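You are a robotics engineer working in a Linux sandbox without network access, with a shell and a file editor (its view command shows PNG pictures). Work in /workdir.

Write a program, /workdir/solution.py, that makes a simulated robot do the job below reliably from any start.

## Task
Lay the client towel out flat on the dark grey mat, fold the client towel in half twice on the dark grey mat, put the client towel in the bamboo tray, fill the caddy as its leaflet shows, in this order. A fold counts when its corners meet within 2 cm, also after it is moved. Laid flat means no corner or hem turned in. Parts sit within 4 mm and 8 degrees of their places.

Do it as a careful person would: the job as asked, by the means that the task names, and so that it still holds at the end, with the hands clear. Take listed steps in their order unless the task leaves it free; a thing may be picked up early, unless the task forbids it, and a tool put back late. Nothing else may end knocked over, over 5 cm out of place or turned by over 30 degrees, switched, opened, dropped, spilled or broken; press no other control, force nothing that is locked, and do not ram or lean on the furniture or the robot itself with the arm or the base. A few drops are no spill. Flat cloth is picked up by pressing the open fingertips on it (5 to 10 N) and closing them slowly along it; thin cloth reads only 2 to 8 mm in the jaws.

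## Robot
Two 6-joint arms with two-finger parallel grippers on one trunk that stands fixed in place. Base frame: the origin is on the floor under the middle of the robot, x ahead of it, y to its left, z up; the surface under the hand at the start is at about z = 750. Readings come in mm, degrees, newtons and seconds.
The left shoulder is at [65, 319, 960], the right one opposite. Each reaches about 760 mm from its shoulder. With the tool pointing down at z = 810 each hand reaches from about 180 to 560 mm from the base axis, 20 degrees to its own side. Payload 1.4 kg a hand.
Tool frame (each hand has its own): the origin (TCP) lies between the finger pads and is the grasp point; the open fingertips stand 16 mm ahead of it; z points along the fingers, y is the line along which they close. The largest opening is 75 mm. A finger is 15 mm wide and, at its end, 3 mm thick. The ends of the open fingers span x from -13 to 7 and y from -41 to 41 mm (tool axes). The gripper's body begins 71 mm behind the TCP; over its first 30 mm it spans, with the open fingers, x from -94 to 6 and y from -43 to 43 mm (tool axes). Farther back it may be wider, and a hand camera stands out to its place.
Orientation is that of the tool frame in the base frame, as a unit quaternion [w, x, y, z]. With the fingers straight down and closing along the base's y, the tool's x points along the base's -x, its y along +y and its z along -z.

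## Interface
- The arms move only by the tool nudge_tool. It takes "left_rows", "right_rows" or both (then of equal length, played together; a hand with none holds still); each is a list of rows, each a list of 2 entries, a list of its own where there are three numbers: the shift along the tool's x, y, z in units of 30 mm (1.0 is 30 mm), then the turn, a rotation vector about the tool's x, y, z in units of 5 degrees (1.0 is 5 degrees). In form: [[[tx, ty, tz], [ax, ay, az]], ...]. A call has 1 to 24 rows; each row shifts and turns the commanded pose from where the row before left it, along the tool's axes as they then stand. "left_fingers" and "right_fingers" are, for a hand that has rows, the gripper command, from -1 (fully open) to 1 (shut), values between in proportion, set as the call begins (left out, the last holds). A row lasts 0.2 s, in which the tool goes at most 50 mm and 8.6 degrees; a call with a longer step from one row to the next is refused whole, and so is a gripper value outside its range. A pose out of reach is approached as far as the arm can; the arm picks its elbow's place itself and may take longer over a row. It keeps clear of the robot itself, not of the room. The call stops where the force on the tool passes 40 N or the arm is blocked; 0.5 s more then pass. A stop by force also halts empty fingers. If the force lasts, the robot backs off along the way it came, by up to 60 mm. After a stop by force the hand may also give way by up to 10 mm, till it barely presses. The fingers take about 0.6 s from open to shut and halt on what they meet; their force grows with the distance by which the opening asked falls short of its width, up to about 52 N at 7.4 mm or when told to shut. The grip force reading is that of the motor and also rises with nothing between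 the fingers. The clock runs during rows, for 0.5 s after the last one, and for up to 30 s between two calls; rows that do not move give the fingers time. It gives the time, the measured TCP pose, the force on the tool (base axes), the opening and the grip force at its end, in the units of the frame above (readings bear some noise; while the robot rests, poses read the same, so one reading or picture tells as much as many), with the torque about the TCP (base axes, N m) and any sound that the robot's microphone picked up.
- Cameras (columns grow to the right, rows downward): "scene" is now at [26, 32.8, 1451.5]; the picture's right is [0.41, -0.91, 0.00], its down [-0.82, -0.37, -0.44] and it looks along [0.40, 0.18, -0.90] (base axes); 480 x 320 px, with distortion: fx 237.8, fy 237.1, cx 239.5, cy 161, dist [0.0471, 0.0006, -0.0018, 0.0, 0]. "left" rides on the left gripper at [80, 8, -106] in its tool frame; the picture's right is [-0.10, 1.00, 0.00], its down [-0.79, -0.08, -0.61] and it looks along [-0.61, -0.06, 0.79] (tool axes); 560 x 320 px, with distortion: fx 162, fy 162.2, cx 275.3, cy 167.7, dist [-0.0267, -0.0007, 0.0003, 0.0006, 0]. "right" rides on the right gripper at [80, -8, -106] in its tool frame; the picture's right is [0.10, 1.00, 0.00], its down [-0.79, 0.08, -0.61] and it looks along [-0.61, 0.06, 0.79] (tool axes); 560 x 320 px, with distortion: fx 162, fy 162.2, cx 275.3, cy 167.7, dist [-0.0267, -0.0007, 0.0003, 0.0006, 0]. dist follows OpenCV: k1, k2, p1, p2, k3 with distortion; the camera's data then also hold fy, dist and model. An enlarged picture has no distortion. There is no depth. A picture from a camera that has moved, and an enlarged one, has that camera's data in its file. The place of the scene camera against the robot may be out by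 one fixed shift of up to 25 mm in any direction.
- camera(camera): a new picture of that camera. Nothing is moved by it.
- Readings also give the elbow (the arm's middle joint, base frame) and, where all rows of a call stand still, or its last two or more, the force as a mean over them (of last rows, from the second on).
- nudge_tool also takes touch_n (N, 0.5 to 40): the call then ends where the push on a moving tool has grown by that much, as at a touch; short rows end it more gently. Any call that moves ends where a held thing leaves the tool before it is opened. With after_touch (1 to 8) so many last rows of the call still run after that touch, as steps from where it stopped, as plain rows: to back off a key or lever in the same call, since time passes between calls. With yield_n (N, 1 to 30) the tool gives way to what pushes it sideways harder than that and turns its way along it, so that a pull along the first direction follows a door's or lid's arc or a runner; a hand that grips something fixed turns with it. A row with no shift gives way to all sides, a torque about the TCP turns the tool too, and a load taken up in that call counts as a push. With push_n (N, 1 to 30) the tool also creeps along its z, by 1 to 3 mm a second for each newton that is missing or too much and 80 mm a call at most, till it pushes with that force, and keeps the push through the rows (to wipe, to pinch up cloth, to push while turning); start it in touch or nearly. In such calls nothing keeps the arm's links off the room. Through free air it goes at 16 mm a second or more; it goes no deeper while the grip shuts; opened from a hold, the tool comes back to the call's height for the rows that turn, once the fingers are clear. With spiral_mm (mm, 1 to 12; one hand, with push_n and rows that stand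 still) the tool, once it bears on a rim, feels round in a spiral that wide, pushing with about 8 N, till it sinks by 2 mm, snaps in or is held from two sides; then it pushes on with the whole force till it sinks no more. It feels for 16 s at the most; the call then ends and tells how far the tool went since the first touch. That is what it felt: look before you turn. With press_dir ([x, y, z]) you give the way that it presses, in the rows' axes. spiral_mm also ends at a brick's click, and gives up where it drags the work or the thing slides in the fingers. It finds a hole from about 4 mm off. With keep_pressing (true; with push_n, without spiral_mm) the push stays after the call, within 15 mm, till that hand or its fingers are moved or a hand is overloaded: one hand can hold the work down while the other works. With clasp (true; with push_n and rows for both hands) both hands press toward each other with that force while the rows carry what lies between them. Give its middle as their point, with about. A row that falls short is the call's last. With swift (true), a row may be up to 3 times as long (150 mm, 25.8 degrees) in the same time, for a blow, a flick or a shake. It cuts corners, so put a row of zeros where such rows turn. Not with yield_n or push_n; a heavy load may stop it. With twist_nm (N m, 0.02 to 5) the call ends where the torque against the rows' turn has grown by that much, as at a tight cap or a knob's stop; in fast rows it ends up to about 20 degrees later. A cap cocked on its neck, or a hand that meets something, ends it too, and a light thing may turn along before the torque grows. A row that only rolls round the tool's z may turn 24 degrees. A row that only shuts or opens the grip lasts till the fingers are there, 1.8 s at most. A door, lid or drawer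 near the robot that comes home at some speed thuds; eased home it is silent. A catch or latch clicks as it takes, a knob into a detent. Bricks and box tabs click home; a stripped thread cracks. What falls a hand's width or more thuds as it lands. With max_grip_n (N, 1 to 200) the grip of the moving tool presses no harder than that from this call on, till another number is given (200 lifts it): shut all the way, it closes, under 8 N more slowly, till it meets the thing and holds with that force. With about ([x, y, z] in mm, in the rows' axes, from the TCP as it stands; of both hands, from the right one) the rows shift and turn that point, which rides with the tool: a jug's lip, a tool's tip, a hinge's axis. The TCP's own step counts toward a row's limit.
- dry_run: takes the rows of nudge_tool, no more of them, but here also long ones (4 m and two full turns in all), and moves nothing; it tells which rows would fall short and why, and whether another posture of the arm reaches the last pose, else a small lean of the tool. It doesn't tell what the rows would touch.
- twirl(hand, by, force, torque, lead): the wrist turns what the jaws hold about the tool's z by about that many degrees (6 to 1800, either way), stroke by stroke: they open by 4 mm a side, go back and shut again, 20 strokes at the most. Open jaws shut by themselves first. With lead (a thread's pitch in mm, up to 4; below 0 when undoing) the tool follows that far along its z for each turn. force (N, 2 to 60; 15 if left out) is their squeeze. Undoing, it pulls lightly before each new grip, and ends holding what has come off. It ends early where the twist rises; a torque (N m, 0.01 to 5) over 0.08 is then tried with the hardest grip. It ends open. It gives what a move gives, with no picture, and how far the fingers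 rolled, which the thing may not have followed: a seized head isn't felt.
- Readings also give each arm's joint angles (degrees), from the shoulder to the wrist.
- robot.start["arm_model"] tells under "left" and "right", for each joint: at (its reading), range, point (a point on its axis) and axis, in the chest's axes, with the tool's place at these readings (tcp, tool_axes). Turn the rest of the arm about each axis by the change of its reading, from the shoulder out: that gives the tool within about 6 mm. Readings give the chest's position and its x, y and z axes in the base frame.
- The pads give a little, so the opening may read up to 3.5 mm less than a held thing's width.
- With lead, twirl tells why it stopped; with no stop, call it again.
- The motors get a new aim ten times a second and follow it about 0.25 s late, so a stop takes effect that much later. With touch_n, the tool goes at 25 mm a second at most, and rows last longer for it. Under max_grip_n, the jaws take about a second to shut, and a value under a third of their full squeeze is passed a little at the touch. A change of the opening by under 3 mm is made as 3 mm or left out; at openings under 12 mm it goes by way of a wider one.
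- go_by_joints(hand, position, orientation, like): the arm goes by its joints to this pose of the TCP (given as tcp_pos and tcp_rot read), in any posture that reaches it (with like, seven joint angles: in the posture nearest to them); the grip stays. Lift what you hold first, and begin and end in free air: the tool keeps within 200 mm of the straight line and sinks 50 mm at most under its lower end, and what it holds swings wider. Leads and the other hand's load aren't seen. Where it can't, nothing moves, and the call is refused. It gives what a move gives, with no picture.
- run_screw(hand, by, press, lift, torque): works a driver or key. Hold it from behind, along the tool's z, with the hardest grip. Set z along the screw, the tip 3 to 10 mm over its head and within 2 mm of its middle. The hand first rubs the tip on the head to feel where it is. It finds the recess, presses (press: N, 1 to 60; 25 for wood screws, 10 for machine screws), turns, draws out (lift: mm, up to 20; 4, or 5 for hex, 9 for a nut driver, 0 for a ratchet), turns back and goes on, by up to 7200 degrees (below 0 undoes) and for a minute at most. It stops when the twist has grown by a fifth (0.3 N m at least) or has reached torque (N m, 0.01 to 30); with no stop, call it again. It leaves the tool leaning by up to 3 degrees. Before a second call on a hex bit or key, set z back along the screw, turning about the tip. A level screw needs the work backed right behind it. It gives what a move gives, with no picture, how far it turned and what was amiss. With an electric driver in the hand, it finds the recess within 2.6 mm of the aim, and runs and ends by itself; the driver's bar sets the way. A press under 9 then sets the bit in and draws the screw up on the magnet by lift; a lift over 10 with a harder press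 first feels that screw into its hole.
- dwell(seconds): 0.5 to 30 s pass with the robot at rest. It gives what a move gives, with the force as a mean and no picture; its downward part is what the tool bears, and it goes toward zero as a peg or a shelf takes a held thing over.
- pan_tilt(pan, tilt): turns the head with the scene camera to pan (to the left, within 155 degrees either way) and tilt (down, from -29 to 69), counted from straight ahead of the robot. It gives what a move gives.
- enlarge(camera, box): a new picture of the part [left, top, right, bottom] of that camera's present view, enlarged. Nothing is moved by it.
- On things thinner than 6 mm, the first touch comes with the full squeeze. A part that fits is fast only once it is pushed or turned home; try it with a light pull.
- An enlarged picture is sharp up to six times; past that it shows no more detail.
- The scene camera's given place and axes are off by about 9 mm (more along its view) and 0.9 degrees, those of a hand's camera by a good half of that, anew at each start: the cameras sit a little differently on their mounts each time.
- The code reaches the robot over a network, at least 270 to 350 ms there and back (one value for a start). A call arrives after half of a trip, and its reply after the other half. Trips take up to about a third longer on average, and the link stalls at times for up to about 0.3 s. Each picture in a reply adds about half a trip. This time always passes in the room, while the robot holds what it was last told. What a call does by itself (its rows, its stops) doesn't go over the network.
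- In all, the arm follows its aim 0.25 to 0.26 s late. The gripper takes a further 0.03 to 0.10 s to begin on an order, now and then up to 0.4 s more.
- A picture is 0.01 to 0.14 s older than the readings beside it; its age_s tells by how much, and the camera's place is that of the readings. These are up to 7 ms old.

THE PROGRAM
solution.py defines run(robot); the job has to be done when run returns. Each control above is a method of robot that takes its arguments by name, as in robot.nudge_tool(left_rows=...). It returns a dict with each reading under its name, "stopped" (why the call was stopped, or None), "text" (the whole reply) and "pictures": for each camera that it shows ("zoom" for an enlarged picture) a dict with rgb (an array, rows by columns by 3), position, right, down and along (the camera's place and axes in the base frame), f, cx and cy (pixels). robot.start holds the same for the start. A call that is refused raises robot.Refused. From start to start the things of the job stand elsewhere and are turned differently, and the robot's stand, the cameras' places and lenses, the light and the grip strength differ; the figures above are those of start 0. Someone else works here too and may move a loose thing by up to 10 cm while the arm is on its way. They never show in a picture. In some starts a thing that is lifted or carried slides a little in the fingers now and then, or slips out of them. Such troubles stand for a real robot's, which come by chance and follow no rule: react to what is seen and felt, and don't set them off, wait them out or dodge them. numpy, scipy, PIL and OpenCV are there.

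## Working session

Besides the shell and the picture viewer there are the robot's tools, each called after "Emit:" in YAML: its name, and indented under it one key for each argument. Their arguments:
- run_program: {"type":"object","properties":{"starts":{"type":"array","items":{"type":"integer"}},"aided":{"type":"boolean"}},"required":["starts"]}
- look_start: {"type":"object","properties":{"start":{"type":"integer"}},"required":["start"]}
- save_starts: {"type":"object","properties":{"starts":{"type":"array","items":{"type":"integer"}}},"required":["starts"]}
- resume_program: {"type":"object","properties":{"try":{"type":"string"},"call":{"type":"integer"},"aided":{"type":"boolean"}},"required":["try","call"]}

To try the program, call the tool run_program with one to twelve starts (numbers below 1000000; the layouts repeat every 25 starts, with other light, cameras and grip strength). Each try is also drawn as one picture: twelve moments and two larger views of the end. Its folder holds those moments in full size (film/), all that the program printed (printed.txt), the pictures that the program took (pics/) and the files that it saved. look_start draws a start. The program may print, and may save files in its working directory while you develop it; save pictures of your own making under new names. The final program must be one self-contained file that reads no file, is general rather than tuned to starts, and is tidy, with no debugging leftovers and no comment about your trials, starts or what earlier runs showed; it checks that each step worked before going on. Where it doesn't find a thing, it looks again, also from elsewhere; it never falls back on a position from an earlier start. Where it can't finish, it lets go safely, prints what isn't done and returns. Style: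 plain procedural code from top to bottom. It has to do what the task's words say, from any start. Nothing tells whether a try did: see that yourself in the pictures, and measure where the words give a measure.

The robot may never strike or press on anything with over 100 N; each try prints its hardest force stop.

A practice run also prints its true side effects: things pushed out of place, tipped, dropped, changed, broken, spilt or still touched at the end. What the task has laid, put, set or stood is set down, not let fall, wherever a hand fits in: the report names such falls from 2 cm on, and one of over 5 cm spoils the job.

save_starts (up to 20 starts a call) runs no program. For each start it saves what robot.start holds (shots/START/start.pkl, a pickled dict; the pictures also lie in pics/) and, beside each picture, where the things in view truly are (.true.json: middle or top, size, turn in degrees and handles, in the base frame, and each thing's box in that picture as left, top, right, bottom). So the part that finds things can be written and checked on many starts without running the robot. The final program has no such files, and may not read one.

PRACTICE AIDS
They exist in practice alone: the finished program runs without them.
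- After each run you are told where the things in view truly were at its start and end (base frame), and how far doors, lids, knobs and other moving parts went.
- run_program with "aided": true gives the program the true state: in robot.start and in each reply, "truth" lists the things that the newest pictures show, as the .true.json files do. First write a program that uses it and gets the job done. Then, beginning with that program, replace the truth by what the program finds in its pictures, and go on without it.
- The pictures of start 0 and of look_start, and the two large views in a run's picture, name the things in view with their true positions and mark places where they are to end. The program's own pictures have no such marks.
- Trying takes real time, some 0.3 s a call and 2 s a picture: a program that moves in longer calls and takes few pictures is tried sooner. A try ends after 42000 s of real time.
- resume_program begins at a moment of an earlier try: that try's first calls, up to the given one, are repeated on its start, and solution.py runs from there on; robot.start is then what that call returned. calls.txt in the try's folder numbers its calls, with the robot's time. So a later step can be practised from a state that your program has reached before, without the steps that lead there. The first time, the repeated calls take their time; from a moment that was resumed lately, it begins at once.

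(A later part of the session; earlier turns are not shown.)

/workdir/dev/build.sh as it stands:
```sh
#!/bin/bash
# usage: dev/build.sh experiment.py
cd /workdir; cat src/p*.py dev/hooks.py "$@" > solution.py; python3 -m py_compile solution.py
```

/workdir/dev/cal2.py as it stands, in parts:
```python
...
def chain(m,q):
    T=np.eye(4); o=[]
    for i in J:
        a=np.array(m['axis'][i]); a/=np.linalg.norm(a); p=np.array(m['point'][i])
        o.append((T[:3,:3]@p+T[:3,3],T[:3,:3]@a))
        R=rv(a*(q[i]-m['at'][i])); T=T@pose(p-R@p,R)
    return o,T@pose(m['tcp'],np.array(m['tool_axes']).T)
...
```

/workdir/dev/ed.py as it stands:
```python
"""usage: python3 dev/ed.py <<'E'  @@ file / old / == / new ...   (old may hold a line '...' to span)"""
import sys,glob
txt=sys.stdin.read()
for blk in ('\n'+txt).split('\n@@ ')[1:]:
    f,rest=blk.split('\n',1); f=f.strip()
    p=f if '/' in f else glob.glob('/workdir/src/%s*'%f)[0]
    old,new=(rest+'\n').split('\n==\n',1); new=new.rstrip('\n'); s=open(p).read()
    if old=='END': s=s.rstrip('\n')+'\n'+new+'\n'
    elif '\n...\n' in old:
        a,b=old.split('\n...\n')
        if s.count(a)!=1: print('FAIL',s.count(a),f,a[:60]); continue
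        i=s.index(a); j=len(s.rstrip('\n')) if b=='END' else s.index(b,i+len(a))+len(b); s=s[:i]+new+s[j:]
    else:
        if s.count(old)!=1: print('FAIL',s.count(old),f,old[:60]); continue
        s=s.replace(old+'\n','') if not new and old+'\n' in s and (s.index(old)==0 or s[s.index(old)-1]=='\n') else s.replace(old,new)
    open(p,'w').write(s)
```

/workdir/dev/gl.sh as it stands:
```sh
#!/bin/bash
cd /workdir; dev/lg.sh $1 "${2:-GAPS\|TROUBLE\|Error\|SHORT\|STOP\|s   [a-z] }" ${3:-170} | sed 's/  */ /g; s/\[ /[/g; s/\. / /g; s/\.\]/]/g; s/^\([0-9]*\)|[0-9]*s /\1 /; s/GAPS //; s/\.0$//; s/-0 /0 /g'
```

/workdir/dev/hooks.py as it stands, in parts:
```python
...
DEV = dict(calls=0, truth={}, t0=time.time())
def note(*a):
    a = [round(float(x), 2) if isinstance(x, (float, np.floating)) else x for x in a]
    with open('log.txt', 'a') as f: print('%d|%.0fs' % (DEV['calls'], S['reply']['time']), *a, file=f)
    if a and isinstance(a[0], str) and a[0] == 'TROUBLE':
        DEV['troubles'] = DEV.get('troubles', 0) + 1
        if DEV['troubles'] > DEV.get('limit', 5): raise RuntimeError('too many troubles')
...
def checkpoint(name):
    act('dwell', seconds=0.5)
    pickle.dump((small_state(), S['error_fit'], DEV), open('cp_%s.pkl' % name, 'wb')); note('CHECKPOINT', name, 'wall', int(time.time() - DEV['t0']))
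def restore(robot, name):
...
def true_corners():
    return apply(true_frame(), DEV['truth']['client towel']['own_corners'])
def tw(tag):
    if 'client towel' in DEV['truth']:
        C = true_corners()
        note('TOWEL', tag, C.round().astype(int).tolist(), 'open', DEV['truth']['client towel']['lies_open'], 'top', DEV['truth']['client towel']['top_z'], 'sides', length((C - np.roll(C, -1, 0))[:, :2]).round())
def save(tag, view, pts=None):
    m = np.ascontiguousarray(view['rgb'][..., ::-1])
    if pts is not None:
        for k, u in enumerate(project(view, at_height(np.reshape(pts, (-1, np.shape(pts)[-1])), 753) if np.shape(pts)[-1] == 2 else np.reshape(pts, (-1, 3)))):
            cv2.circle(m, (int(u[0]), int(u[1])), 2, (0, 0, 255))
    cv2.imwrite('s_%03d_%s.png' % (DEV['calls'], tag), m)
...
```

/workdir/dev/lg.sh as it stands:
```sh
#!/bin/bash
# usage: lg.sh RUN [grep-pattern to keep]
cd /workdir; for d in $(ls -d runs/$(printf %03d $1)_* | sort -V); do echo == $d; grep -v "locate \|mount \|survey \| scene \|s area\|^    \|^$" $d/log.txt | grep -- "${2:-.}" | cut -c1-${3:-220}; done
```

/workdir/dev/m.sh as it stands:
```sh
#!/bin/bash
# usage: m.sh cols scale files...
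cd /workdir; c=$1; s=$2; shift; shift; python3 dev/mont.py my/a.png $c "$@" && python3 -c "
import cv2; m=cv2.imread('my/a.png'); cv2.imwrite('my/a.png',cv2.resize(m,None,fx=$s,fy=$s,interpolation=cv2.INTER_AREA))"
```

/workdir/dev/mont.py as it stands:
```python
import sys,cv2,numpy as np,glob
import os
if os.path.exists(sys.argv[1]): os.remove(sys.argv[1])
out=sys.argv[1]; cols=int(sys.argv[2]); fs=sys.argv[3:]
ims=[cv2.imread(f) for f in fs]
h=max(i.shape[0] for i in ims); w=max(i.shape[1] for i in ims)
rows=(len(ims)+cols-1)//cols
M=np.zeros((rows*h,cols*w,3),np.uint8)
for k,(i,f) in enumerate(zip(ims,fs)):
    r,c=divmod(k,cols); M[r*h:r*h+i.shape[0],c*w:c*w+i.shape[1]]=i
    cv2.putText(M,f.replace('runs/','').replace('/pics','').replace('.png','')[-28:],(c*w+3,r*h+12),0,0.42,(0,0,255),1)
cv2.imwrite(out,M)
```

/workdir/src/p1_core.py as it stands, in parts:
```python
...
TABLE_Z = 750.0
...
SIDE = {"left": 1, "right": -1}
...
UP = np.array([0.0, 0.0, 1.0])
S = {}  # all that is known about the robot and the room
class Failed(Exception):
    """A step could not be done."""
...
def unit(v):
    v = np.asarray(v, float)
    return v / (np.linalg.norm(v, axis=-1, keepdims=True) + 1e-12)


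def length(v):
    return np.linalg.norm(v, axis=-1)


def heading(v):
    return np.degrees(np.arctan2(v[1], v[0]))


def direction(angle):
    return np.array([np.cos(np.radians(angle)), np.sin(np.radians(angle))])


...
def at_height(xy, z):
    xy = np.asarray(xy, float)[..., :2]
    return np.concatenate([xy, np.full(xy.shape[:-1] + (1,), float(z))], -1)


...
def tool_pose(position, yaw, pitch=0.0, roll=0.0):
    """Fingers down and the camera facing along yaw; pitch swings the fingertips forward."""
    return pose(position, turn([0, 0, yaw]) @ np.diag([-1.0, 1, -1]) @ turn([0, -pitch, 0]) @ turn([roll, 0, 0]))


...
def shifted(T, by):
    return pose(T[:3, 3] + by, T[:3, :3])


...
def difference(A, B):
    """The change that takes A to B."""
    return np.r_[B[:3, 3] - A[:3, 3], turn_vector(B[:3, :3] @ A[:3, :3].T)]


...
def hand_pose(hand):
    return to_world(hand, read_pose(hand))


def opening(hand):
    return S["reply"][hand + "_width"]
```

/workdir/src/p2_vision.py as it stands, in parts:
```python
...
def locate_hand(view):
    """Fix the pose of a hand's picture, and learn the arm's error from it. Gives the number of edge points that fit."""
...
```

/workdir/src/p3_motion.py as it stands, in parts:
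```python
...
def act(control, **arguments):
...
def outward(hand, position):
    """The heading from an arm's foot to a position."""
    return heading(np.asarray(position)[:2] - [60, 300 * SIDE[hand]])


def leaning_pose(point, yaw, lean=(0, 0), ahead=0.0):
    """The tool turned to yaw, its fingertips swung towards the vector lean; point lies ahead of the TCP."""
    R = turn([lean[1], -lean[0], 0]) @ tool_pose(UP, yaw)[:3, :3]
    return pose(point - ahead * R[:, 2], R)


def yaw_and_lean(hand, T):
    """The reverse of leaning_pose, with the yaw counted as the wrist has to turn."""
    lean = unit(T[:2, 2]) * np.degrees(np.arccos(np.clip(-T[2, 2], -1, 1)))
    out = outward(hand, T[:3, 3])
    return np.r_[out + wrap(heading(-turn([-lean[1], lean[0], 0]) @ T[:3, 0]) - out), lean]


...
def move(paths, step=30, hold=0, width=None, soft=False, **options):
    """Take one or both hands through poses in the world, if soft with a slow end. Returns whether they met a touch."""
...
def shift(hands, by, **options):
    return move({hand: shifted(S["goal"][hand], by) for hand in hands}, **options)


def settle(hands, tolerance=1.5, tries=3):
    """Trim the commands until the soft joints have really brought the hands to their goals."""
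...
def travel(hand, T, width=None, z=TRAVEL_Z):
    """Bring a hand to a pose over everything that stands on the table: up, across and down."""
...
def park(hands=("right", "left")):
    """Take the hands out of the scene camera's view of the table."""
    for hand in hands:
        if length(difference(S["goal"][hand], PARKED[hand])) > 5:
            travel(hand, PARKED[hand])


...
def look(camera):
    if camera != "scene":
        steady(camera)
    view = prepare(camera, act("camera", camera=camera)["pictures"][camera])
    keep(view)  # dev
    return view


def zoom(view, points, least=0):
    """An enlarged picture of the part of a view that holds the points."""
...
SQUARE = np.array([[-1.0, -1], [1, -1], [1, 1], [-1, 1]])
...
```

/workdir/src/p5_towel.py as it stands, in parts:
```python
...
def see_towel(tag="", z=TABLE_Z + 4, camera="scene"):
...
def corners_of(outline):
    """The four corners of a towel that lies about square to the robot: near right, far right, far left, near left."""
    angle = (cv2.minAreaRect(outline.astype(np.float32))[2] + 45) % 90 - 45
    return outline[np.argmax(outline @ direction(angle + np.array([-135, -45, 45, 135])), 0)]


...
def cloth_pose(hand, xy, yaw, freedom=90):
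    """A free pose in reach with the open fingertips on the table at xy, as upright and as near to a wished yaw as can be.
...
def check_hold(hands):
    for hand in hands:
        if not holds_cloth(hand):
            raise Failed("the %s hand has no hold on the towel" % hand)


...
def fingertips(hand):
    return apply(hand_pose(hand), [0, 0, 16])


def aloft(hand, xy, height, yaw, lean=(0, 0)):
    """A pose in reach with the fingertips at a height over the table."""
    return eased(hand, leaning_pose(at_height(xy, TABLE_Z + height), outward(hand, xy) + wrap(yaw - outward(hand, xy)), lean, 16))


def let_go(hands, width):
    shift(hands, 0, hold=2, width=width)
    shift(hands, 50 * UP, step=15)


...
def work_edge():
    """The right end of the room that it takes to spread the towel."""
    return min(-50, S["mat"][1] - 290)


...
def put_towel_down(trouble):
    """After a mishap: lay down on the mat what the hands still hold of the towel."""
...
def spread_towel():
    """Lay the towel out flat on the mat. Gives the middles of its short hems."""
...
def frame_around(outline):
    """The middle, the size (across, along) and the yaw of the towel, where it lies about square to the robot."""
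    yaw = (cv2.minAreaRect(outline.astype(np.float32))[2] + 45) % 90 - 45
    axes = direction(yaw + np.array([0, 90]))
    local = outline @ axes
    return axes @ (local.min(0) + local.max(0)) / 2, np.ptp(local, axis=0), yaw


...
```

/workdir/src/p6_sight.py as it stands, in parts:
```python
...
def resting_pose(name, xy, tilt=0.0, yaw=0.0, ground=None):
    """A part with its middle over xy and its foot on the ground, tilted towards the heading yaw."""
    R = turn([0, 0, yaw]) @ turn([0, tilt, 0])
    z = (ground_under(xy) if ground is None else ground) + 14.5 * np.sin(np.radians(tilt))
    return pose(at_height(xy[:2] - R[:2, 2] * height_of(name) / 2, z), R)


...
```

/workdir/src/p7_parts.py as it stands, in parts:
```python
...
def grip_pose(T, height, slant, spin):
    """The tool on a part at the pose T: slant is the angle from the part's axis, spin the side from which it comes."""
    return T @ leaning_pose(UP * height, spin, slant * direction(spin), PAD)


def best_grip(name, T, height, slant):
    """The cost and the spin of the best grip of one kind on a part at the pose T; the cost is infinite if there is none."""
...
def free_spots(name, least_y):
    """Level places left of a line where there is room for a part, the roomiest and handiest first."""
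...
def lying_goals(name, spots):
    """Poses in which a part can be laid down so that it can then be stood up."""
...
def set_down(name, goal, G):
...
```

```bash
cd /workdir && cp src/p5_towel.py dev/p5_old2.txt && python3 dev/ed.py <<'E'
@@ p5
INSET = 20.0  # how far inside a corner the cloth is pinched
==
INSET = 20.0  # how far inside a corner the cloth is pinched
FLAP = 46.0  # how much of an edge is pinched up to turn it over: so little springs open again by itself
STAGGER = 10.0  # the first fold is laid askew by this much, as its lower layer has the longer way round the second fold
@@ p5
    """Press the open fingertips on the cloth and close them along it."""
...
    check_hold([hand])
==
    """Press the open fingertips on the cloth and close them along it. Gives where they came down."""
    travel(hand, shifted(T, 90 * UP), width=75)
    locate_hand(look(hand))
    move({hand: shifted(T, (17 + thickness) * UP)}, width=width, soft=True)
    settle([hand], 2)
    move({hand: shifted(T, -12 * UP)}, step=4, touch_n=push - 1)
    a = difference(T, hand_pose(hand))[:3]  # dev
    down = (-T[2, :3]).tolist()
    shift([hand], 0, hold=3, push_n=push, press_dir=down, keep_pressing=True)
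    spot = fingertips(hand)[:2]
    b = difference(T, hand_pose(hand))[:3]  # dev
    shift([hand], 0, hold=7, width=0, push_n=push, press_dir=down, max_grip_n=200)
    note("pinch", hand, T[:3, 3], yaw_and_lean(hand, T), a, b, "shut", difference(T, hand_pose(hand))[:3], "w", opening(hand))  # dev
    return spot
@@ p5
def pinch(hand, T, width=70, thickness=5):
==
def pinch(hand, T, width=70, thickness=5, push=7):
@@ p5
        pinch(hand, plans[hand][0], width)
==
        pinch(hand, plans[hand][0], width)
        check_hold([hand])
@@ p5
    pinch("left", first)
==
    pinch("left", first)
    check_hold(["left"])
@@ p5
    pinch("right", first)
==
    pinch("right", first)
    check_hold(["right"])
@@ p5
    """Lay the towel out flat on the mat. Gives the middles of its short hems."""
==
    """Lay the towel out flat on the mat. Gives its corners."""
@@ p5
            corners = corners_of(towel["outline"])
...
            return smooth + 145 * unit(held - smooth)
==
            return corners_of(towel["outline"])
@@ p5
def fold_lengthwise(middles):
...
def slide_tray(place):
==
def swing_edge(spots, way, stations, **options):
    """Carry a pinched edge through stations, each a distance from the hands' spots along way and a height."""
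    angles = {hand: yaw_and_lean(hand, S["goal"][hand]) for hand in spots}
    move({hand: [aloft(hand, spot + far * way, height, angles[hand][0], angles[hand][1:]) for far, height in stations]
          for hand, spot in spots.items()}, step=13, **options)
    check_hold(spots)


def lift_edge(spots, way, reach):
    """Raise a pinched edge half way over. Gives the corner that each hand sees lying ahead of it."""
    swing_edge(spots, way, reach * np.array([[0.12, 0.33], [0.45, 0.75], [0.95, 0.9]]))
    outlines = {hand: see_towel("mid" + hand, TABLE_Z + 5, hand)["outline"] for hand in spots}
    return {hand: outline[np.argmax(outline @ [-1, SIDE[hand]])] for hand, outline in outlines.items()}


def lay_edge(spots, way, reach):
    """Bring a raised edge down to just over the spots, from where it falls open along way."""
    swing_edge(spots, way, [(-0.45 * reach, 0.75 * reach), (-0.13 * reach, 0.43 * reach), (0, 27)], soft=True)
    settle(list(spots), 2)
    note("laid", *[fingertips(hand)[:2] - spots[hand] for hand in spots]); hv("laid", *spots)  # dev
    shift(list(spots), at_height(28 * way, 0), step=10, width=62, hold=2)
    shift(list(spots), 45 * UP, step=15)


def fold_lengthwise(corners):
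    """Turn the far hem over on to the near one with both hands."""
    far = {"right": corners[1], "left": corners[2]}
    yaw, spots = heading(far["left"] - far["right"]), {}
    for hand, corner in far.items():
        T = cloth_pose(hand, corner - 18 * SIDE[hand] * direction(yaw) + FLAP / 2 * direction(yaw + 90), yaw + 90 + 90 * SIDE[hand], 0)[1]
        if T is None:
            raise Failed("the %s hand has no room at the far hem" % hand)
        spots[hand] = pinch(hand, T, FLAP - 2)
        check_hold([hand])
    seats = {hand: (spots[hand] - far[hand]) @ direction(yaw + np.array([0, 90])) for hand in far}
    near = lift_edge(spots, direction(yaw + 90), 100)
    note("ENDS1", seats, near); gaps("f1mid")  # dev
    yaw = heading(near["left"] - near["right"])
    axes, half = direction(yaw + np.array([0, -90])), length(far["left"] - far["right"]) / 2
    lay_edge({hand: (near["left"] + near["right"]) / 2 + axes @ (seats[hand] + [STAGGER + SIDE[hand] * (half + 1), FLAP / 2 - 3])
              for hand in far}, direction(yaw + 90), 100)


def fold_crosswise(strip):
    """Turn the strip's right end over on to its left end."""
    corners = corners_of(strip["outline"])
    yaw = heading(corners[3] - corners[0]) - 90
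    axes = direction(yaw + np.array([0, 90]))
    local = (strip["outline"] - corners[0]) @ axes
    edge = local[abs(local[:, 0] - 64) < 10, 1].min()
    spots = {"left": pinch("left", aloft("left", corners[0] + axes @ [64, edge + FLAP / 2], 0, yaw), FLAP + 5)}
    across, along = (spots["left"] - corners[0]) @ axes
    hv("pp", "left")  # dev
    corner = lift_edge(spots, axes[:, 1], 150)["left"]
    note("ENDS2", corners[0], edge, across, along, corner, "w", opening("left")); gaps("f2mid")  # dev
    lay_edge({"left": corner + axes @ [across - 2, edge - along - FLAP / 2]}, axes[:, 1], 150)


def slide_tray(place):
@@ p5
def load_tray(stack):
...
END
==
def scoop_pose(xy, height, yaw, lean, width):
    """The tool leaning square to yaw with one finger over the other, the lower fingertip at xy and a height over the table."""
    T = leaning_pose(at_height(xy, TABLE_Z + height), yaw, lean * direction(yaw + 90), 16)
    return shifted(T, width / 2 * T[:3, 1])


def load_tray(stack):
    """Grip the folded towel by the bulge of its last fold, draw it over the tray's rim and set it down there."""
    middle, size, yaw = frame_around(stack["outline"])
    way = direction(yaw + 90)
    fold = middle - size[1] / 2 * way
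    travel("right", scoop_pose(fold - 25 * way, 60, yaw, 55, 55), width=55)
    locate_hand(look("right"))
    move({"right": scoop_pose(fold - 15 * way, 14, yaw, 55, 55)}, soft=True)
    settle(["right"], 2)
    move({"right": scoop_pose(fold - 15 * way, -12, yaw, 55, 55)}, step=4, touch_n=6)
    height = difference(scoop_pose(fold, 0, yaw, 55, 55), hand_pose("right"))[2]
    move({"right": [scoop_pose(fold + depth * way, height, yaw, 55, 55) for depth in (-15, 14)]}, step=5, hold=1)
    for depth, width in ((15, 43), (22, 31), (29, 20), (35, 8)):
        move({"right": scoop_pose(fold + depth * way, height + 1, yaw, 55, width)}, width=width)
    shift(["right"], 0, hold=3, width=0, max_grip_n=200)
    note("scoop", fold, size, yaw, height, "w", opening("right"))  # dev
    check_hold(["right"])
    end = S["tray"][:2] - [0, 72]
    move({"right": [scoop_pose(fold + 15 * way, 45, yaw, 55, 8), scoop_pose([end[0], fold[1] - 150], 48, 0, 55, 8),
                    scoop_pose(end + [0, 30], 45, 0, 50, 8), scoop_pose(end, 10, 0, 45, 8)]}, step=12, soft=True)
    check_hold(["right"])
    move({"right": scoop_pose(end, 10, 0, 45, 50)}, width=50, hold=1)
    move({"right": [scoop_pose(end - [0, 30], z, 0, 35, 50) for z in (14, 60)]}, step=8)


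def shake_out(towel):
    """Lift a badly folded towel by its top layer alone, so that it falls open, and lay it on the mat."""
    middle, corner = towel["outline"].mean(0), corners_of(towel["outline"])[3]
    hand = "right" if corner[1] < 60 else "left"
    for inward, width in ((45, 24), (55, 20), (65, 28), (75, 16), (85, 34)):
        spot = corner + inward * unit(middle - corner)
        pinch(hand, aloft(hand, spot, 0, 0), width, 25, 3)
        shift([hand], 25 * UP, step=8)
        note("shake", width, opening(hand))  # dev
        if 0.8 < opening(hand) < 6:
            break
        let_go([hand], 40)
    y = work_edge() + 170 + 70 * SIDE[hand]
    path = ((spot, 120), (middle, 470), ((340, y - 60), 470), ((360, y), 300), ((400, y + 130), 20))
    move({hand: [aloft(hand, xy, height, outward(hand, xy)) for xy, height in path]}, step=20)
    let_go([hand], 50)
@@ p7
def set_in_hole(name, G):
==
def put_aside(name, height):
    """Set the held part down at a free spot, standing or lying as its seat in the fingers allows."""
    slant, spots = heading(-S["held"][[2, 0], 2]), free_spots(name, S["mat"][1] - 100)
    for goal in chain([resting_pose(name, spot) for spot in spots], lying_goals(name, spots)):
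        cost, spin = best_grip(name, goal, height, slant)
        if cost < np.inf:
            return set_down(name, goal, grip_pose(goal, height, slant, spin))


def set_in_hole(name, G):
@@ p7
            goal = resting_pose(name, free_spots(name, S["mat"][1] - 100)[0], 0 if plan["goal"][2, 2] > 0.5 else 90, heading(plan["goal"][:3, 2]))
...
        raise
    return any(
==
            put_aside(name, plan["height"])
        raise
    return any(
@@ p1
from itertools import combinations
==
from itertools import chain, combinations
E
cat > dev/g1.py <<'E'

def gaps(tag):
    if not DEV['truth']: return
    act('camera', camera='scene'); C = true_corners()
    if 'order' in DEV:
        C = C[DEV['order']]  # layers 1..4
        note('GAPS', tag, C[0, :2].round(), (C[1] - C[0])[:2].round(), (C[2] - C[3])[:2].round(), (C[3] - C[0])[:2].round(), 'z', C[:, 2] - 750, 'max', max(length((a - b)[:2]) for a in C for b in C).round())
def hv(tag, *hands):
    for h in hands: save(tag + h, look(h))
def close_up(tag, h, c, yaw, z):
    travel(h, aloft(h, c, z + 70, yaw, 20 * direction(yaw)), width=75); v = look(h); v = zoom(v, at_height(c + 15 * direction(yaw) + 48 * SQUARE, TABLE_Z + z)); save(tag, v); note('CLOSE', tag, v['id'], c)
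def set_order():
    C = true_corners()[:, :2]
    nr, fr, fl, nl = np.argmax(C @ direction(np.array([-135, -45, 45, 135])), 0); DEV['order'] = [nl, fl, fr, nr]
def cycle(k):
    c = spread_towel(); set_order(); tw('FLAT'); checkpoint('flat%d' % k)
    try:
        fold_lengthwise(c); park(); t = see_towel('fold1', 755); gaps('fold1'); note('FRAME fold1', *frame_around(t['outline'])); checkpoint('strip%d' % k)
        c = corners_of(t['outline']); close_up('k1r', 'right', c[0], 60, 7); park(['right']); close_up('k1l', 'left', c[3], -60, 7)
        fold_crosswise(t); park(); t = see_towel('fold2', 762); gaps('fold2'); note('FRAME fold2', *frame_around(t['outline'])); checkpoint('stack%d' % k)
        close_up('k2', 'left', corners_of(t['outline'])[3], -60, 15); park()
        load_tray(t); travel('right', tool_pose(at_height(S['tray'], 950), 0)); t = see_towel('tray', 766, 'right'); gaps('tray'); note('FRAME tray', *frame_around(t['outline']), S['tray'])
        close_up('k3', 'right', corners_of(t['outline'])[3], -50, 19)
    except Failed as e:
        put_towel_down(e); park(); t = see_towel('state', 762)
    if S['reply']['time'] < DEV.get('until', 1e9): shake_out(t); return True
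E
cat > dev/r.py <<'E'
def run(robot):
    restore(robot, 'flat1'); DEV['until'] = 1000
    try:
        cycle(5) and cycle(6)
    except Exception:
        note(traceback.format_exc()[-600:])
E
dev/build.sh dev/g1.py dev/r.py; grep -n "def lying_goals" -A8 src/p7_parts.py | tail -3; grep -n "put_aside" -B3 -A3 src/p7_parts.py | tail -8
```

```text
74-                    best_grip(name, T, GRIP_HEIGHTS[PARTS[name][0]][1], slant)[0] < 30 for slant in RAISING_SLANTS):
75-                yield T
76-
--
252-            set_down(name, plan["goal"], plan["put"])
253-    except Failed:
254-        if S["held"] is not None and opening("left") > 8:
255:            put_aside(name, plan["height"])
256-        raise
257-    return any(plan["goal"] is goal for goal in goals)
258-
```

Emit:
resume_program:
  try: "042_start0"
  call: 251
  aided: true

```text
start 0: the program ran to its end; ended at 2265 s after 722 calls; force stops 1, the hardest at 48 N; side effects: towel tray was pushed out of place; picture: runs/048_start0/film.png
truly, at the start (base frame, mm): client towel middle [377.0, 177.0, 774.0], its own corners [[275.0, 150.0, 753.0], [400.0, 201.0, 753.0], [509.0, 234.0, 753.0], [272.0, 138.0, 753.0]], 22% lying open; dark grey mat top [380.0, 250.0, 750.0], turned -90.0 degrees; bamboo tray top [395.0, -98.0, 754.0], turned -110.0 degrees; manicure caddy middle [445.0, 593.0, 770.0], turned -92.0 degrees; base coat bottle middle [262.0, 658.0, 797.0], turned 111.0 degrees; cherry polish bottle middle [396.0, 388.0, 789.0], turned 161.0 degrees; top coat bottle middle [210.0, 575.0, 797.0], turned -2.0 degrees; nail prep bottle middle [337.0, 662.0, 797.0], turned -92.0 degrees; small oil bottle middle [247.0, 441.0, 764.0], turned 179.0 degrees; hand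 cream tube middle [203.0, 621.0, 800.0], turned 87.0 degrees; nail dusting brush middle [205.0, 758.0, 765.0], turned -3.0 degrees; bamboo tray middle [395.0, -98.0, 760.0], turned -110.0 degrees; caddy board middle [345.0, 596.0, 754.0], turned -92.0 degrees
truly, at the end (base frame, mm): client towel middle [409.0, 222.0, 753.0], its own corners [[283.0, 19.0, 753.0], [260.0, 417.0, 753.0], [549.0, 416.0, 754.0], [560.0, 30.0, 753.0]], 97% lying open; dark grey mat top [380.0, 250.0, 750.0], turned -90.0 degrees; manicure caddy middle [445.0, 593.0, 770.0], turned -92.0 degrees; base coat bottle middle [262.0, 658.0, 797.0], turned 111.0 degrees; cherry polish bottle middle [301.0, 751.0, 789.0], turned -158.0 degrees; top coat bottle middle [210.0, 575.0, 797.0], turned -2.0 degrees; nail prep bottle middle [337.0, 662.0, 797.0], turned -92.0 degrees; small oil bottle middle [300.0, 560.0, 797.0], turned 2.0 degrees; hand cream tube middle [203.0, 621.0, 800.0], turned 87.0 degrees; nail dusting brush middle [205.0, 758.0, 765.0], turned -3.0 degrees; caddy board middle [345.0, 596.0, 754.0], turned -92.0 degrees; caddy leaflet middle [716.0, 613.0, 883.0], turned -78.0 degrees; bamboo tray middle [375.0, -244.0, 760.0], turned -2.0 degrees
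Looking again, because the left hand has no hold on the towel
Looking again, because the left hand has no hold on the towel
Looking again, because a move was stopped: stopped in row 6 (left hand): the force on the tool passed its limit at 48 N (the readings are from after the stop); the commanded pose is now the measured one
```

```bash
cd /workdir; dev/gl.sh 48 'GAPS\|TROUBLE\|Error\|SHORT\|STOP\|ENDS\|laid\|scoop\|shake\|FRAME\|FLAT '; cd runs/048_start0; ../../dev/m.sh 5 0.6 $(ls $PWD/s_*_{fold1,fold2,k2,tray,k3,state}.png | sort -V)
```

```text
== runs/048_start0
253 TOWEL FLAT [[245, 45, 754], [246, 438, 754], [544, 436, 754], [530, 41, 753]] open 0.99 top 762.0 sides [393 298 395 285]
278 ENDS1 {'right': array([19.1, 22.1]), 'left': array([-18.3, 25.8])} {'right': array([255.7, 50.7]), 'left': array([275.8, 443 ])}
279 f1mid [277 444] [147 -4] [158 2] [-20 -396] z [4 77 86 3] max 426
282 laid [1.5 1.5] [-0.5 -1 ]
296 fold1 [273 443] [56 11] [39 13] [-16 -395] z [5 17 18 3] max 412
296 FRAME fold1 [330.6 252.1] [149.7 420.1] -4.48
318 ENDS2 [254.9 48.6] -0.09 62.42 24.01 [272 431.6] w 5.9
319 f2mid [272 430] [58 10] [54 85] [19 -266] z [5 15 121 125] max 279
323 laid [1.2 0.4]
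332 fold2 [274 435] [59 10] [44 0] [-1 -15] z [5 15 24 27] max 65
332 FRAME fold2 [334.9 340.6] [150.4 214.8] -4.13
353 scoop [327.1 233.5] [150.4 214.8] -4.13 6.02 w 10.9
364 tray [325 -110] [62 8] [49 11] [-8 -33] z [8 23 24 17] max 81
364 FRAME tray [393.3 -213.8] [153.5 221.4] -0.42 [393.5 -240.9 87.9]
375 shake 24 0
387 shake 20 0.4
399 shake 28 3.1
420 TROUBLE the left hand has no hold on the towel
435 TROUBLE the left hand has no hold on the towel
622 SHORT ["left hand out of reach, approached as far as the arm can: row 1 (row 1: the arm can't take that pose from this posture; short by 0.0 mm and 3.0 degrees)
623 STOP stopped in row 6 (left hand): the force on the tool passed its limit at 48 N (the readings are from after the stop); the commanded pose is now the measured
623 TROUBLE a move was stopped: stopped in row 6 (left hand): the force on the tool passed its limit at 48 N (the readings are from after the stop); the commanded p
```

View /workdir/my/a.png

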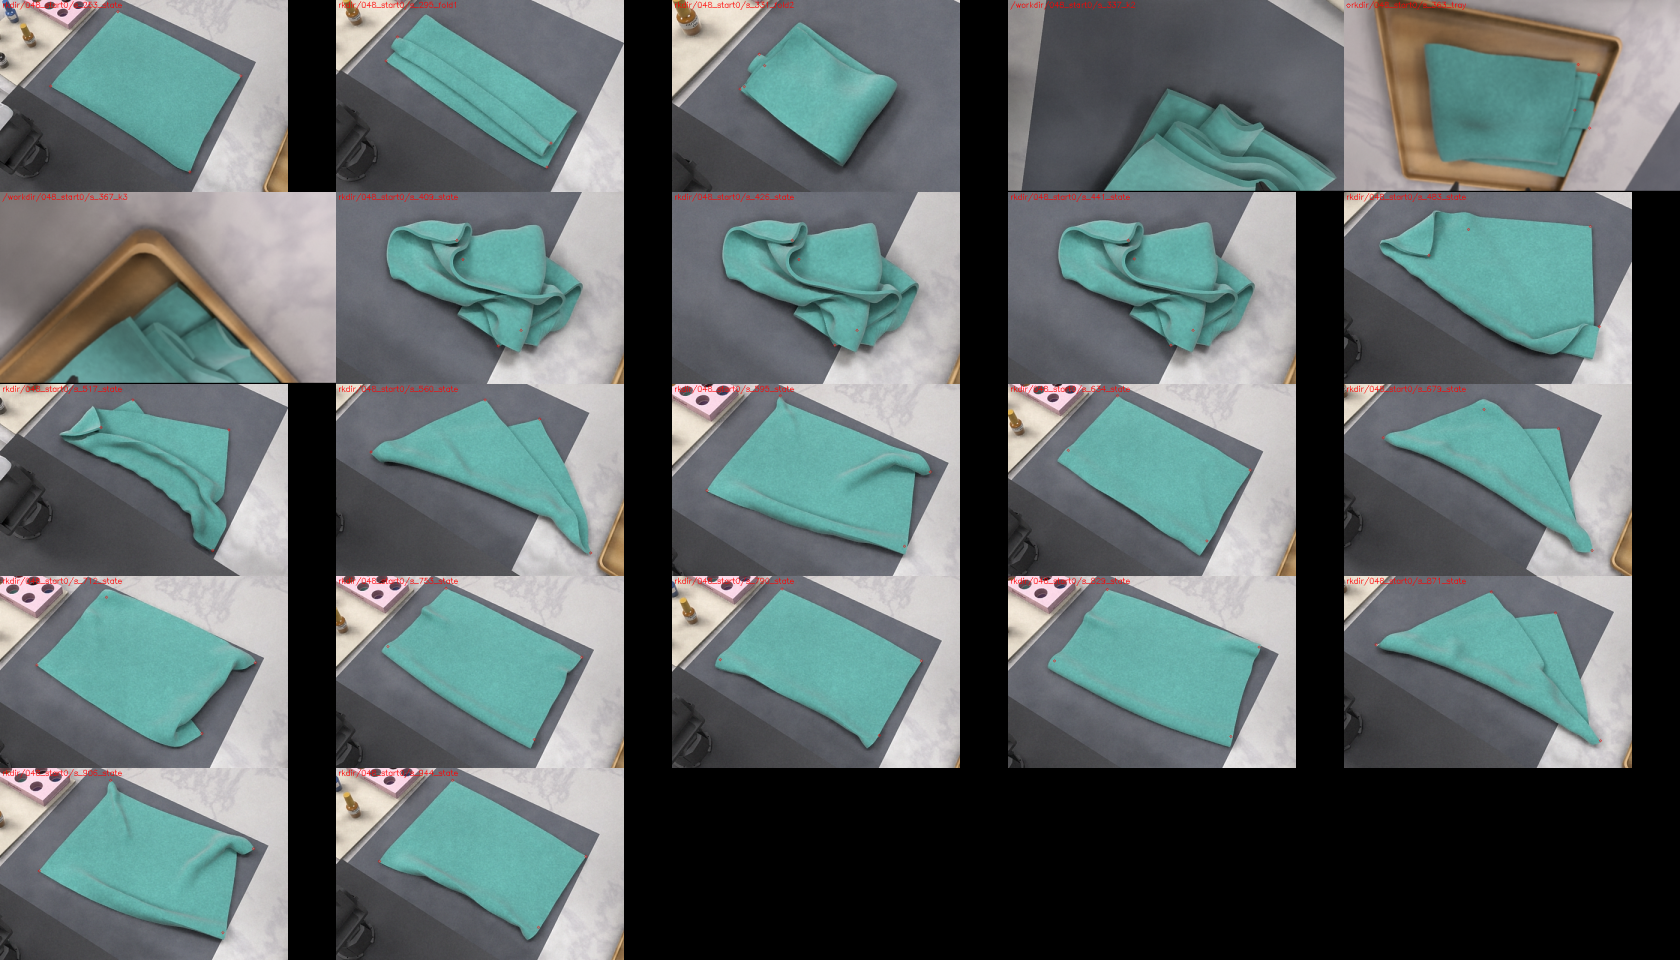

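```bash
cd /workdir; dev/gl.sh 48 'TOWEL sheet\|TOWEL state\|s F \|plan \|pinch ' 150 | sed -n '/^560/,/^830/p' | sed 's/, /,/g; s/sides.*//; s/TOWEL //; s/\] \[[^]]*\] \[[^]]*\] shut \[[^]]*\]/]/'; cd runs/048_start0; ../../dev/m.sh 4 0.75 $(ls $PWD/s_*_{laidright,laidleft}.png | sort -V | head -2) $(ls $PWD/s_*_sheet.png | sort -V | sed -n '4p;7p;8p;10p') $PWD/s_595_state.png $PWD/s_755_state.png
```

```text
560 state [[515,111,756],[250,370,766],[498,238,753],[304,-83,759]] open 0.55 top 781.0 
560 plan right 28.66 [55.2 0 0 ] [83.8 3.2 29.8]
566 pinch right [314.9 -65.3 766 ] [55.2 0 0 ] w 3.9
566 plan left 28.66 [15.5 0 0 ] [44.2 17.9 17.4]
576 pinch left [478.4 233.9 766 ] [15.5 0 0 ] w 5.9
579 sheet [[267,31,841],[257,415,801],[250,416,1069],[229,40,1066]] open 0.15 top 1092.0 
580 F [0.7,0.4,0.1] [0.2,0.2,0.3] 5.5 3.5 [0.3 2 2 ] [2.7 -7.9 1.8]
595 state [[373,28,753],[271,410,753],[554,420,764],[544,47,762]] open 0.8 top 784.0 
595 plan right -13.01 [103 0 0] [90 0 0]
604 pinch right [383.6 53.1 766 ] [103 0 0] w 4.7
604 plan left -13.01 [-77 0 0] [-90 0 0]
612 pinch left [305 393.5 766 ] [-77 0 0] w 4.3
615 sheet [[583,55,973],[582,438,995],[600,422,773],[569,33,807]] open 0.12 top 1035.0 
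616 F [-6.6,-0.5,-3.7] [-5.8,-3.4,-2.7] 3.9 3.9 [-5.2 -1.1 -5.5] [-0.9 1.8 -1 ]
634 state [[316,45,753],[339,430,755],[551,425,758],[525,31,753]] open 0.85 top 769.0 
645 pinch left [510.5 48.5 765.8] [-49.5 6.5 -7.6] w 3.9
660 pinch right [295.8 44.1 766 ] [29.5 0 0 ] w 6.2
663 sheet [[538,236,791],[558,-63,993],[591,93,785],[541,406,994]] open 0.26 top 1014.0 
664 F [-6.4,-2.6,-3.0] [-1.9,-0.3,0.2] 2.3 5.1 [-3.3 1.7 -5.2] [1.2 -1.1 -3 ]
679 state [[461,261,753],[291,-63,770],[505,94,753],[274,407,763]] open 0.54 top 780.0 
679 plan right 28.11 [74.5 0 0 ] [102.6 -8.7 39 ]
686 pinch right [300.9 -44.9 766 ] [74.5 0 0 ] w 3.5
686 plan left 28.11 [33.2 0 0 ] [61.3 12 21.9]
694 pinch left [468.3 268.3 766 ] [33.2 0 0 ] w 3.5
697 sheet [[243,395,1059],[232,31,1077],[280,43,857],[274,413,842]] open 0.21 top 1097.0 
698 F [0.3,-0.6,1.3] [-0.6,-4.4,-3.9] 2.7 3.1 [0.1 -3.1 -1.2] [3.7 -3.8 5.7]
712 state [[556,412,753],[570,35,753],[361,64,754],[313,433,754]] open 0.87 top 781.0 
712 plan right -0.05 [92.7 -1.9 40 ] [92.7 -1.6 35 ]
723 pinch right [562.8 43.4 762.3] [92.7 -1.9 40 ] w 3.5
723 plan left -0.05 [-99.2 0 0 ] [-99.2 0 0 ]
733 pinch left [562 414.5 766 ] [-99.2 0 0 ] w 4.3
736 sheet [[236,414,1059],[235,40,1070],[270,42,804],[269,436,810]] open 0.2 top 1076.0 
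737 F [0.7,0.3,1.9] [1.5,4.6,2.8] 3.9 3.5 [4 -5.1 -1 ] [2.4 -5.6 -9.3]
753 state [[570,431,753],[556,40,753],[319,50,753],[339,445,753]] open 0.89 top 770.0 
753 plan right 3.35 [86.6 0 0 ] [90 0 0]
762 pinch right [329.7 71.8 766 ] [86.6 0 0 ] w 6.2
762 plan left 3.35 [-93.4 0 0 ] [-90 0 0]
770 pinch left [350.4 425.1 766 ] [-93.4 0 0 ] w 3.9
773 sheet [[578,434,794],[554,48,804],[570,49,976],[581,435,979]] open 0.13 top 1034.0 
774 F [-6.2,-1.4,-3.5] [-5.9,-5.4,-2.0] 3.9 4.3 [-5.4 -2.7 -7.5] [0.5 -4.7 -0.8]
790 state [[523,442,753],[513,43,753],[305,50,753],[268,439,753]] open 0.85 top 771.0 
790 plan right 1.16 [-68.6 -3.7 9.3] [-17.4 38.2 -12 ]
801 pinch right [501.4 56.5 765.8] [-68.6 -3.7 9.3] w 3.9
801 plan left 1.16 [-94.6 0 0 ] [-93.4 0 0 ]
809 pinch left [507.9 428.2 766 ] [-94.6 0 0 ] w 4.3
812 sheet [[234,429,1051],[243,50,1060],[292,39,804],[250,428,789]] open 0.13 top 1075.0 
813 F [-0.2,0.9,0.9] [0.8,1.3,-0.5] 3.9 3.5 [3 -5.4 2.2] [0.6 -0.5 -10.2]
829 state [[549,443,753],[585,66,753],[365,34,753],[319,424,753]] open 0.87 top 771.0 
838 pinch left [570.8 81.8 765 ] [-39.3 15.5 -12.7] w 5.1
853 pinch right [339.7 13.2 766 ] [72 0 0] w 5.1
856 sheet [[578,115,783],[537,419,996],[518,265,787],[563,-48,999]] open 0.25 top 1015.0 
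857 F [0.4,-0.9,1.4] [-6.7,-3.8,-3.5] 5.1 4.7 [-1 1.2 -3.4] [-0.5 1.2 -10.2]
871 state [[521,130,753],[250,409,760],[495,278,753],[310,-51,766]] open 0.56 top 781.0 
871 plan right 27.87 [76.1 0 0 ] [94 -2.4 34.9]
878 pinch right [314.7 -31.1 766 ] [76.1 0 0 ] w 4.7
878 plan left 27.87 [16.9 0 0 ] [44.8 21.3 21.1]
887 pinch left [475.4 272.7 766 ] [16.9 0 0 ] w 5.1
890 sheet [[299,53,830],[251,417,803],[244,417,1080],[232,39,1078]] open 0.12 top 1083.0 
891 F [2.0,-1.1,1.9] [-0.2,-0.5,-1.1] 4.7 4.3 [1.4 2.1 -2 ] [0.9 -7.3 0 ]
906 state [[354,27,753],[271,413,753],[556,418,771],[558,48,764]] open 0.83 top 784.0 
906 plan right -10.43 [100.4 0 0 ] [90 0 0]
915 pinch right [368.1 51 766 ] [100.4 0 0 ] w 5.9
915 plan left -10.43 [-79.6 0 0 ] [-90 0 0]
924 pinch left [304.8 395.2 766 ] [-79.6 0 0 ] w 4.3
927 sheet [[596,56,987],[580,438,998],[610,432,776],[568,40,795]] open 0.13 top 1033.0 
928 F [-7.2,-1.8,-4.1] [4.9,4.1,1.0] 3.9 4.3 [-4 0.4 -12.8] [-2.6 1.3 0.8]
944 state [[304,49,753],[246,431,753],[545,426,755],[514,28,753]] open 0.89 top 772.0 
944 plan right 4.4 [-71.4 -1.6 4.7] [-17 38.3 -11.7]
953 pinch right [502.3 43.2 765.9] [-71.4 -1.6 4.7] w 3.5
953 plan left 4.4 [-106.5 1.4 4.8] [-102.1 0 0 ]
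962 pinch left [529.8 411.8 765.9] [-106.5 1.4 4.8] w 4.3
965 sheet [[270,28,804],[248,423,788],[237,430,1052],[243,52,1064]] open 0.13 top 1078.0 
966 F [0.4,0.8,1.3] [2.3,3.6,2.7] 3.9 3.1 [4.5 -4.7 6.5] [3 2.5 -10.2][ WARN:0@0.051] global loadsave.cpp:275 findDecoder imread_('/workdir/runs/048_start0/s_755_state.png'): can't open/read file: check file path/integrity
Traceback (most recent call last):
  File "/workdir/dev/mont.py", line 6, in <module>
    h=max(i.shape[0] for i in ims); w=max(i.shape[1] for i in ims)
  File "/workdir/dev/mont.py", line 6, in <genexpr>
    h=max(i.shape[0] for i in ims); w=max(i.shape[1] for i in ims)
          ^^^^^^^
AttributeError: 'NoneType' object has no attribute 'shape'
```

View /workdir/my/a.png

```text
The path /workdir/my/a.png does not exist. Please provide a valid path.
```

```bash
cd /workdir/runs/048_start0; ../../dev/m.sh 4 0.75 $(ls $PWD/s_*_{laidright,laidleft}.png | sort -V | head -2) $PWD/s_{580,737,813,891}_sheet.png $PWD/s_595_state.png $PWD/s_753_state.png; grep "^62[0-4]|" log.txt | cut -c1-330; sed -n '615,624p' calls.txt | cut -c1-150
```

```text
621|1410s down [-0.4  0.4  7.7] [1.1 0.7 4.1]
622|1413s SHORT ["left hand out of reach, approached as far as the arm can: row 1 (row 1: the arm can't take that pose from this posture; short by 0.0 mm and 3.0 degrees)"]
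623|1414s STOP stopped in row 6 (left hand): the force on the tool passed its limit at 48 N (the readings are from after the stop); the commanded pose is now the measured one
623|1414s TROUBLE a move was stopped: stopped in row 6 (left hand): the force on the tool passed its limit at 48 N (the readings are from after the stop); the commanded pose is now the measured one
615 1397.8 s camera
616 1398.3 s enlarge
617 1404.3 s nudge_tool
618 1406.0 s nudge_tool
619 1407.3 s nudge_tool
620 1408.6 s nudge_tool
621 1410.2 s nudge_tool
622 1412.6 s nudge_tool
623 1414.5 s nudge_tool
624 1416.2 s nudge_tool
```

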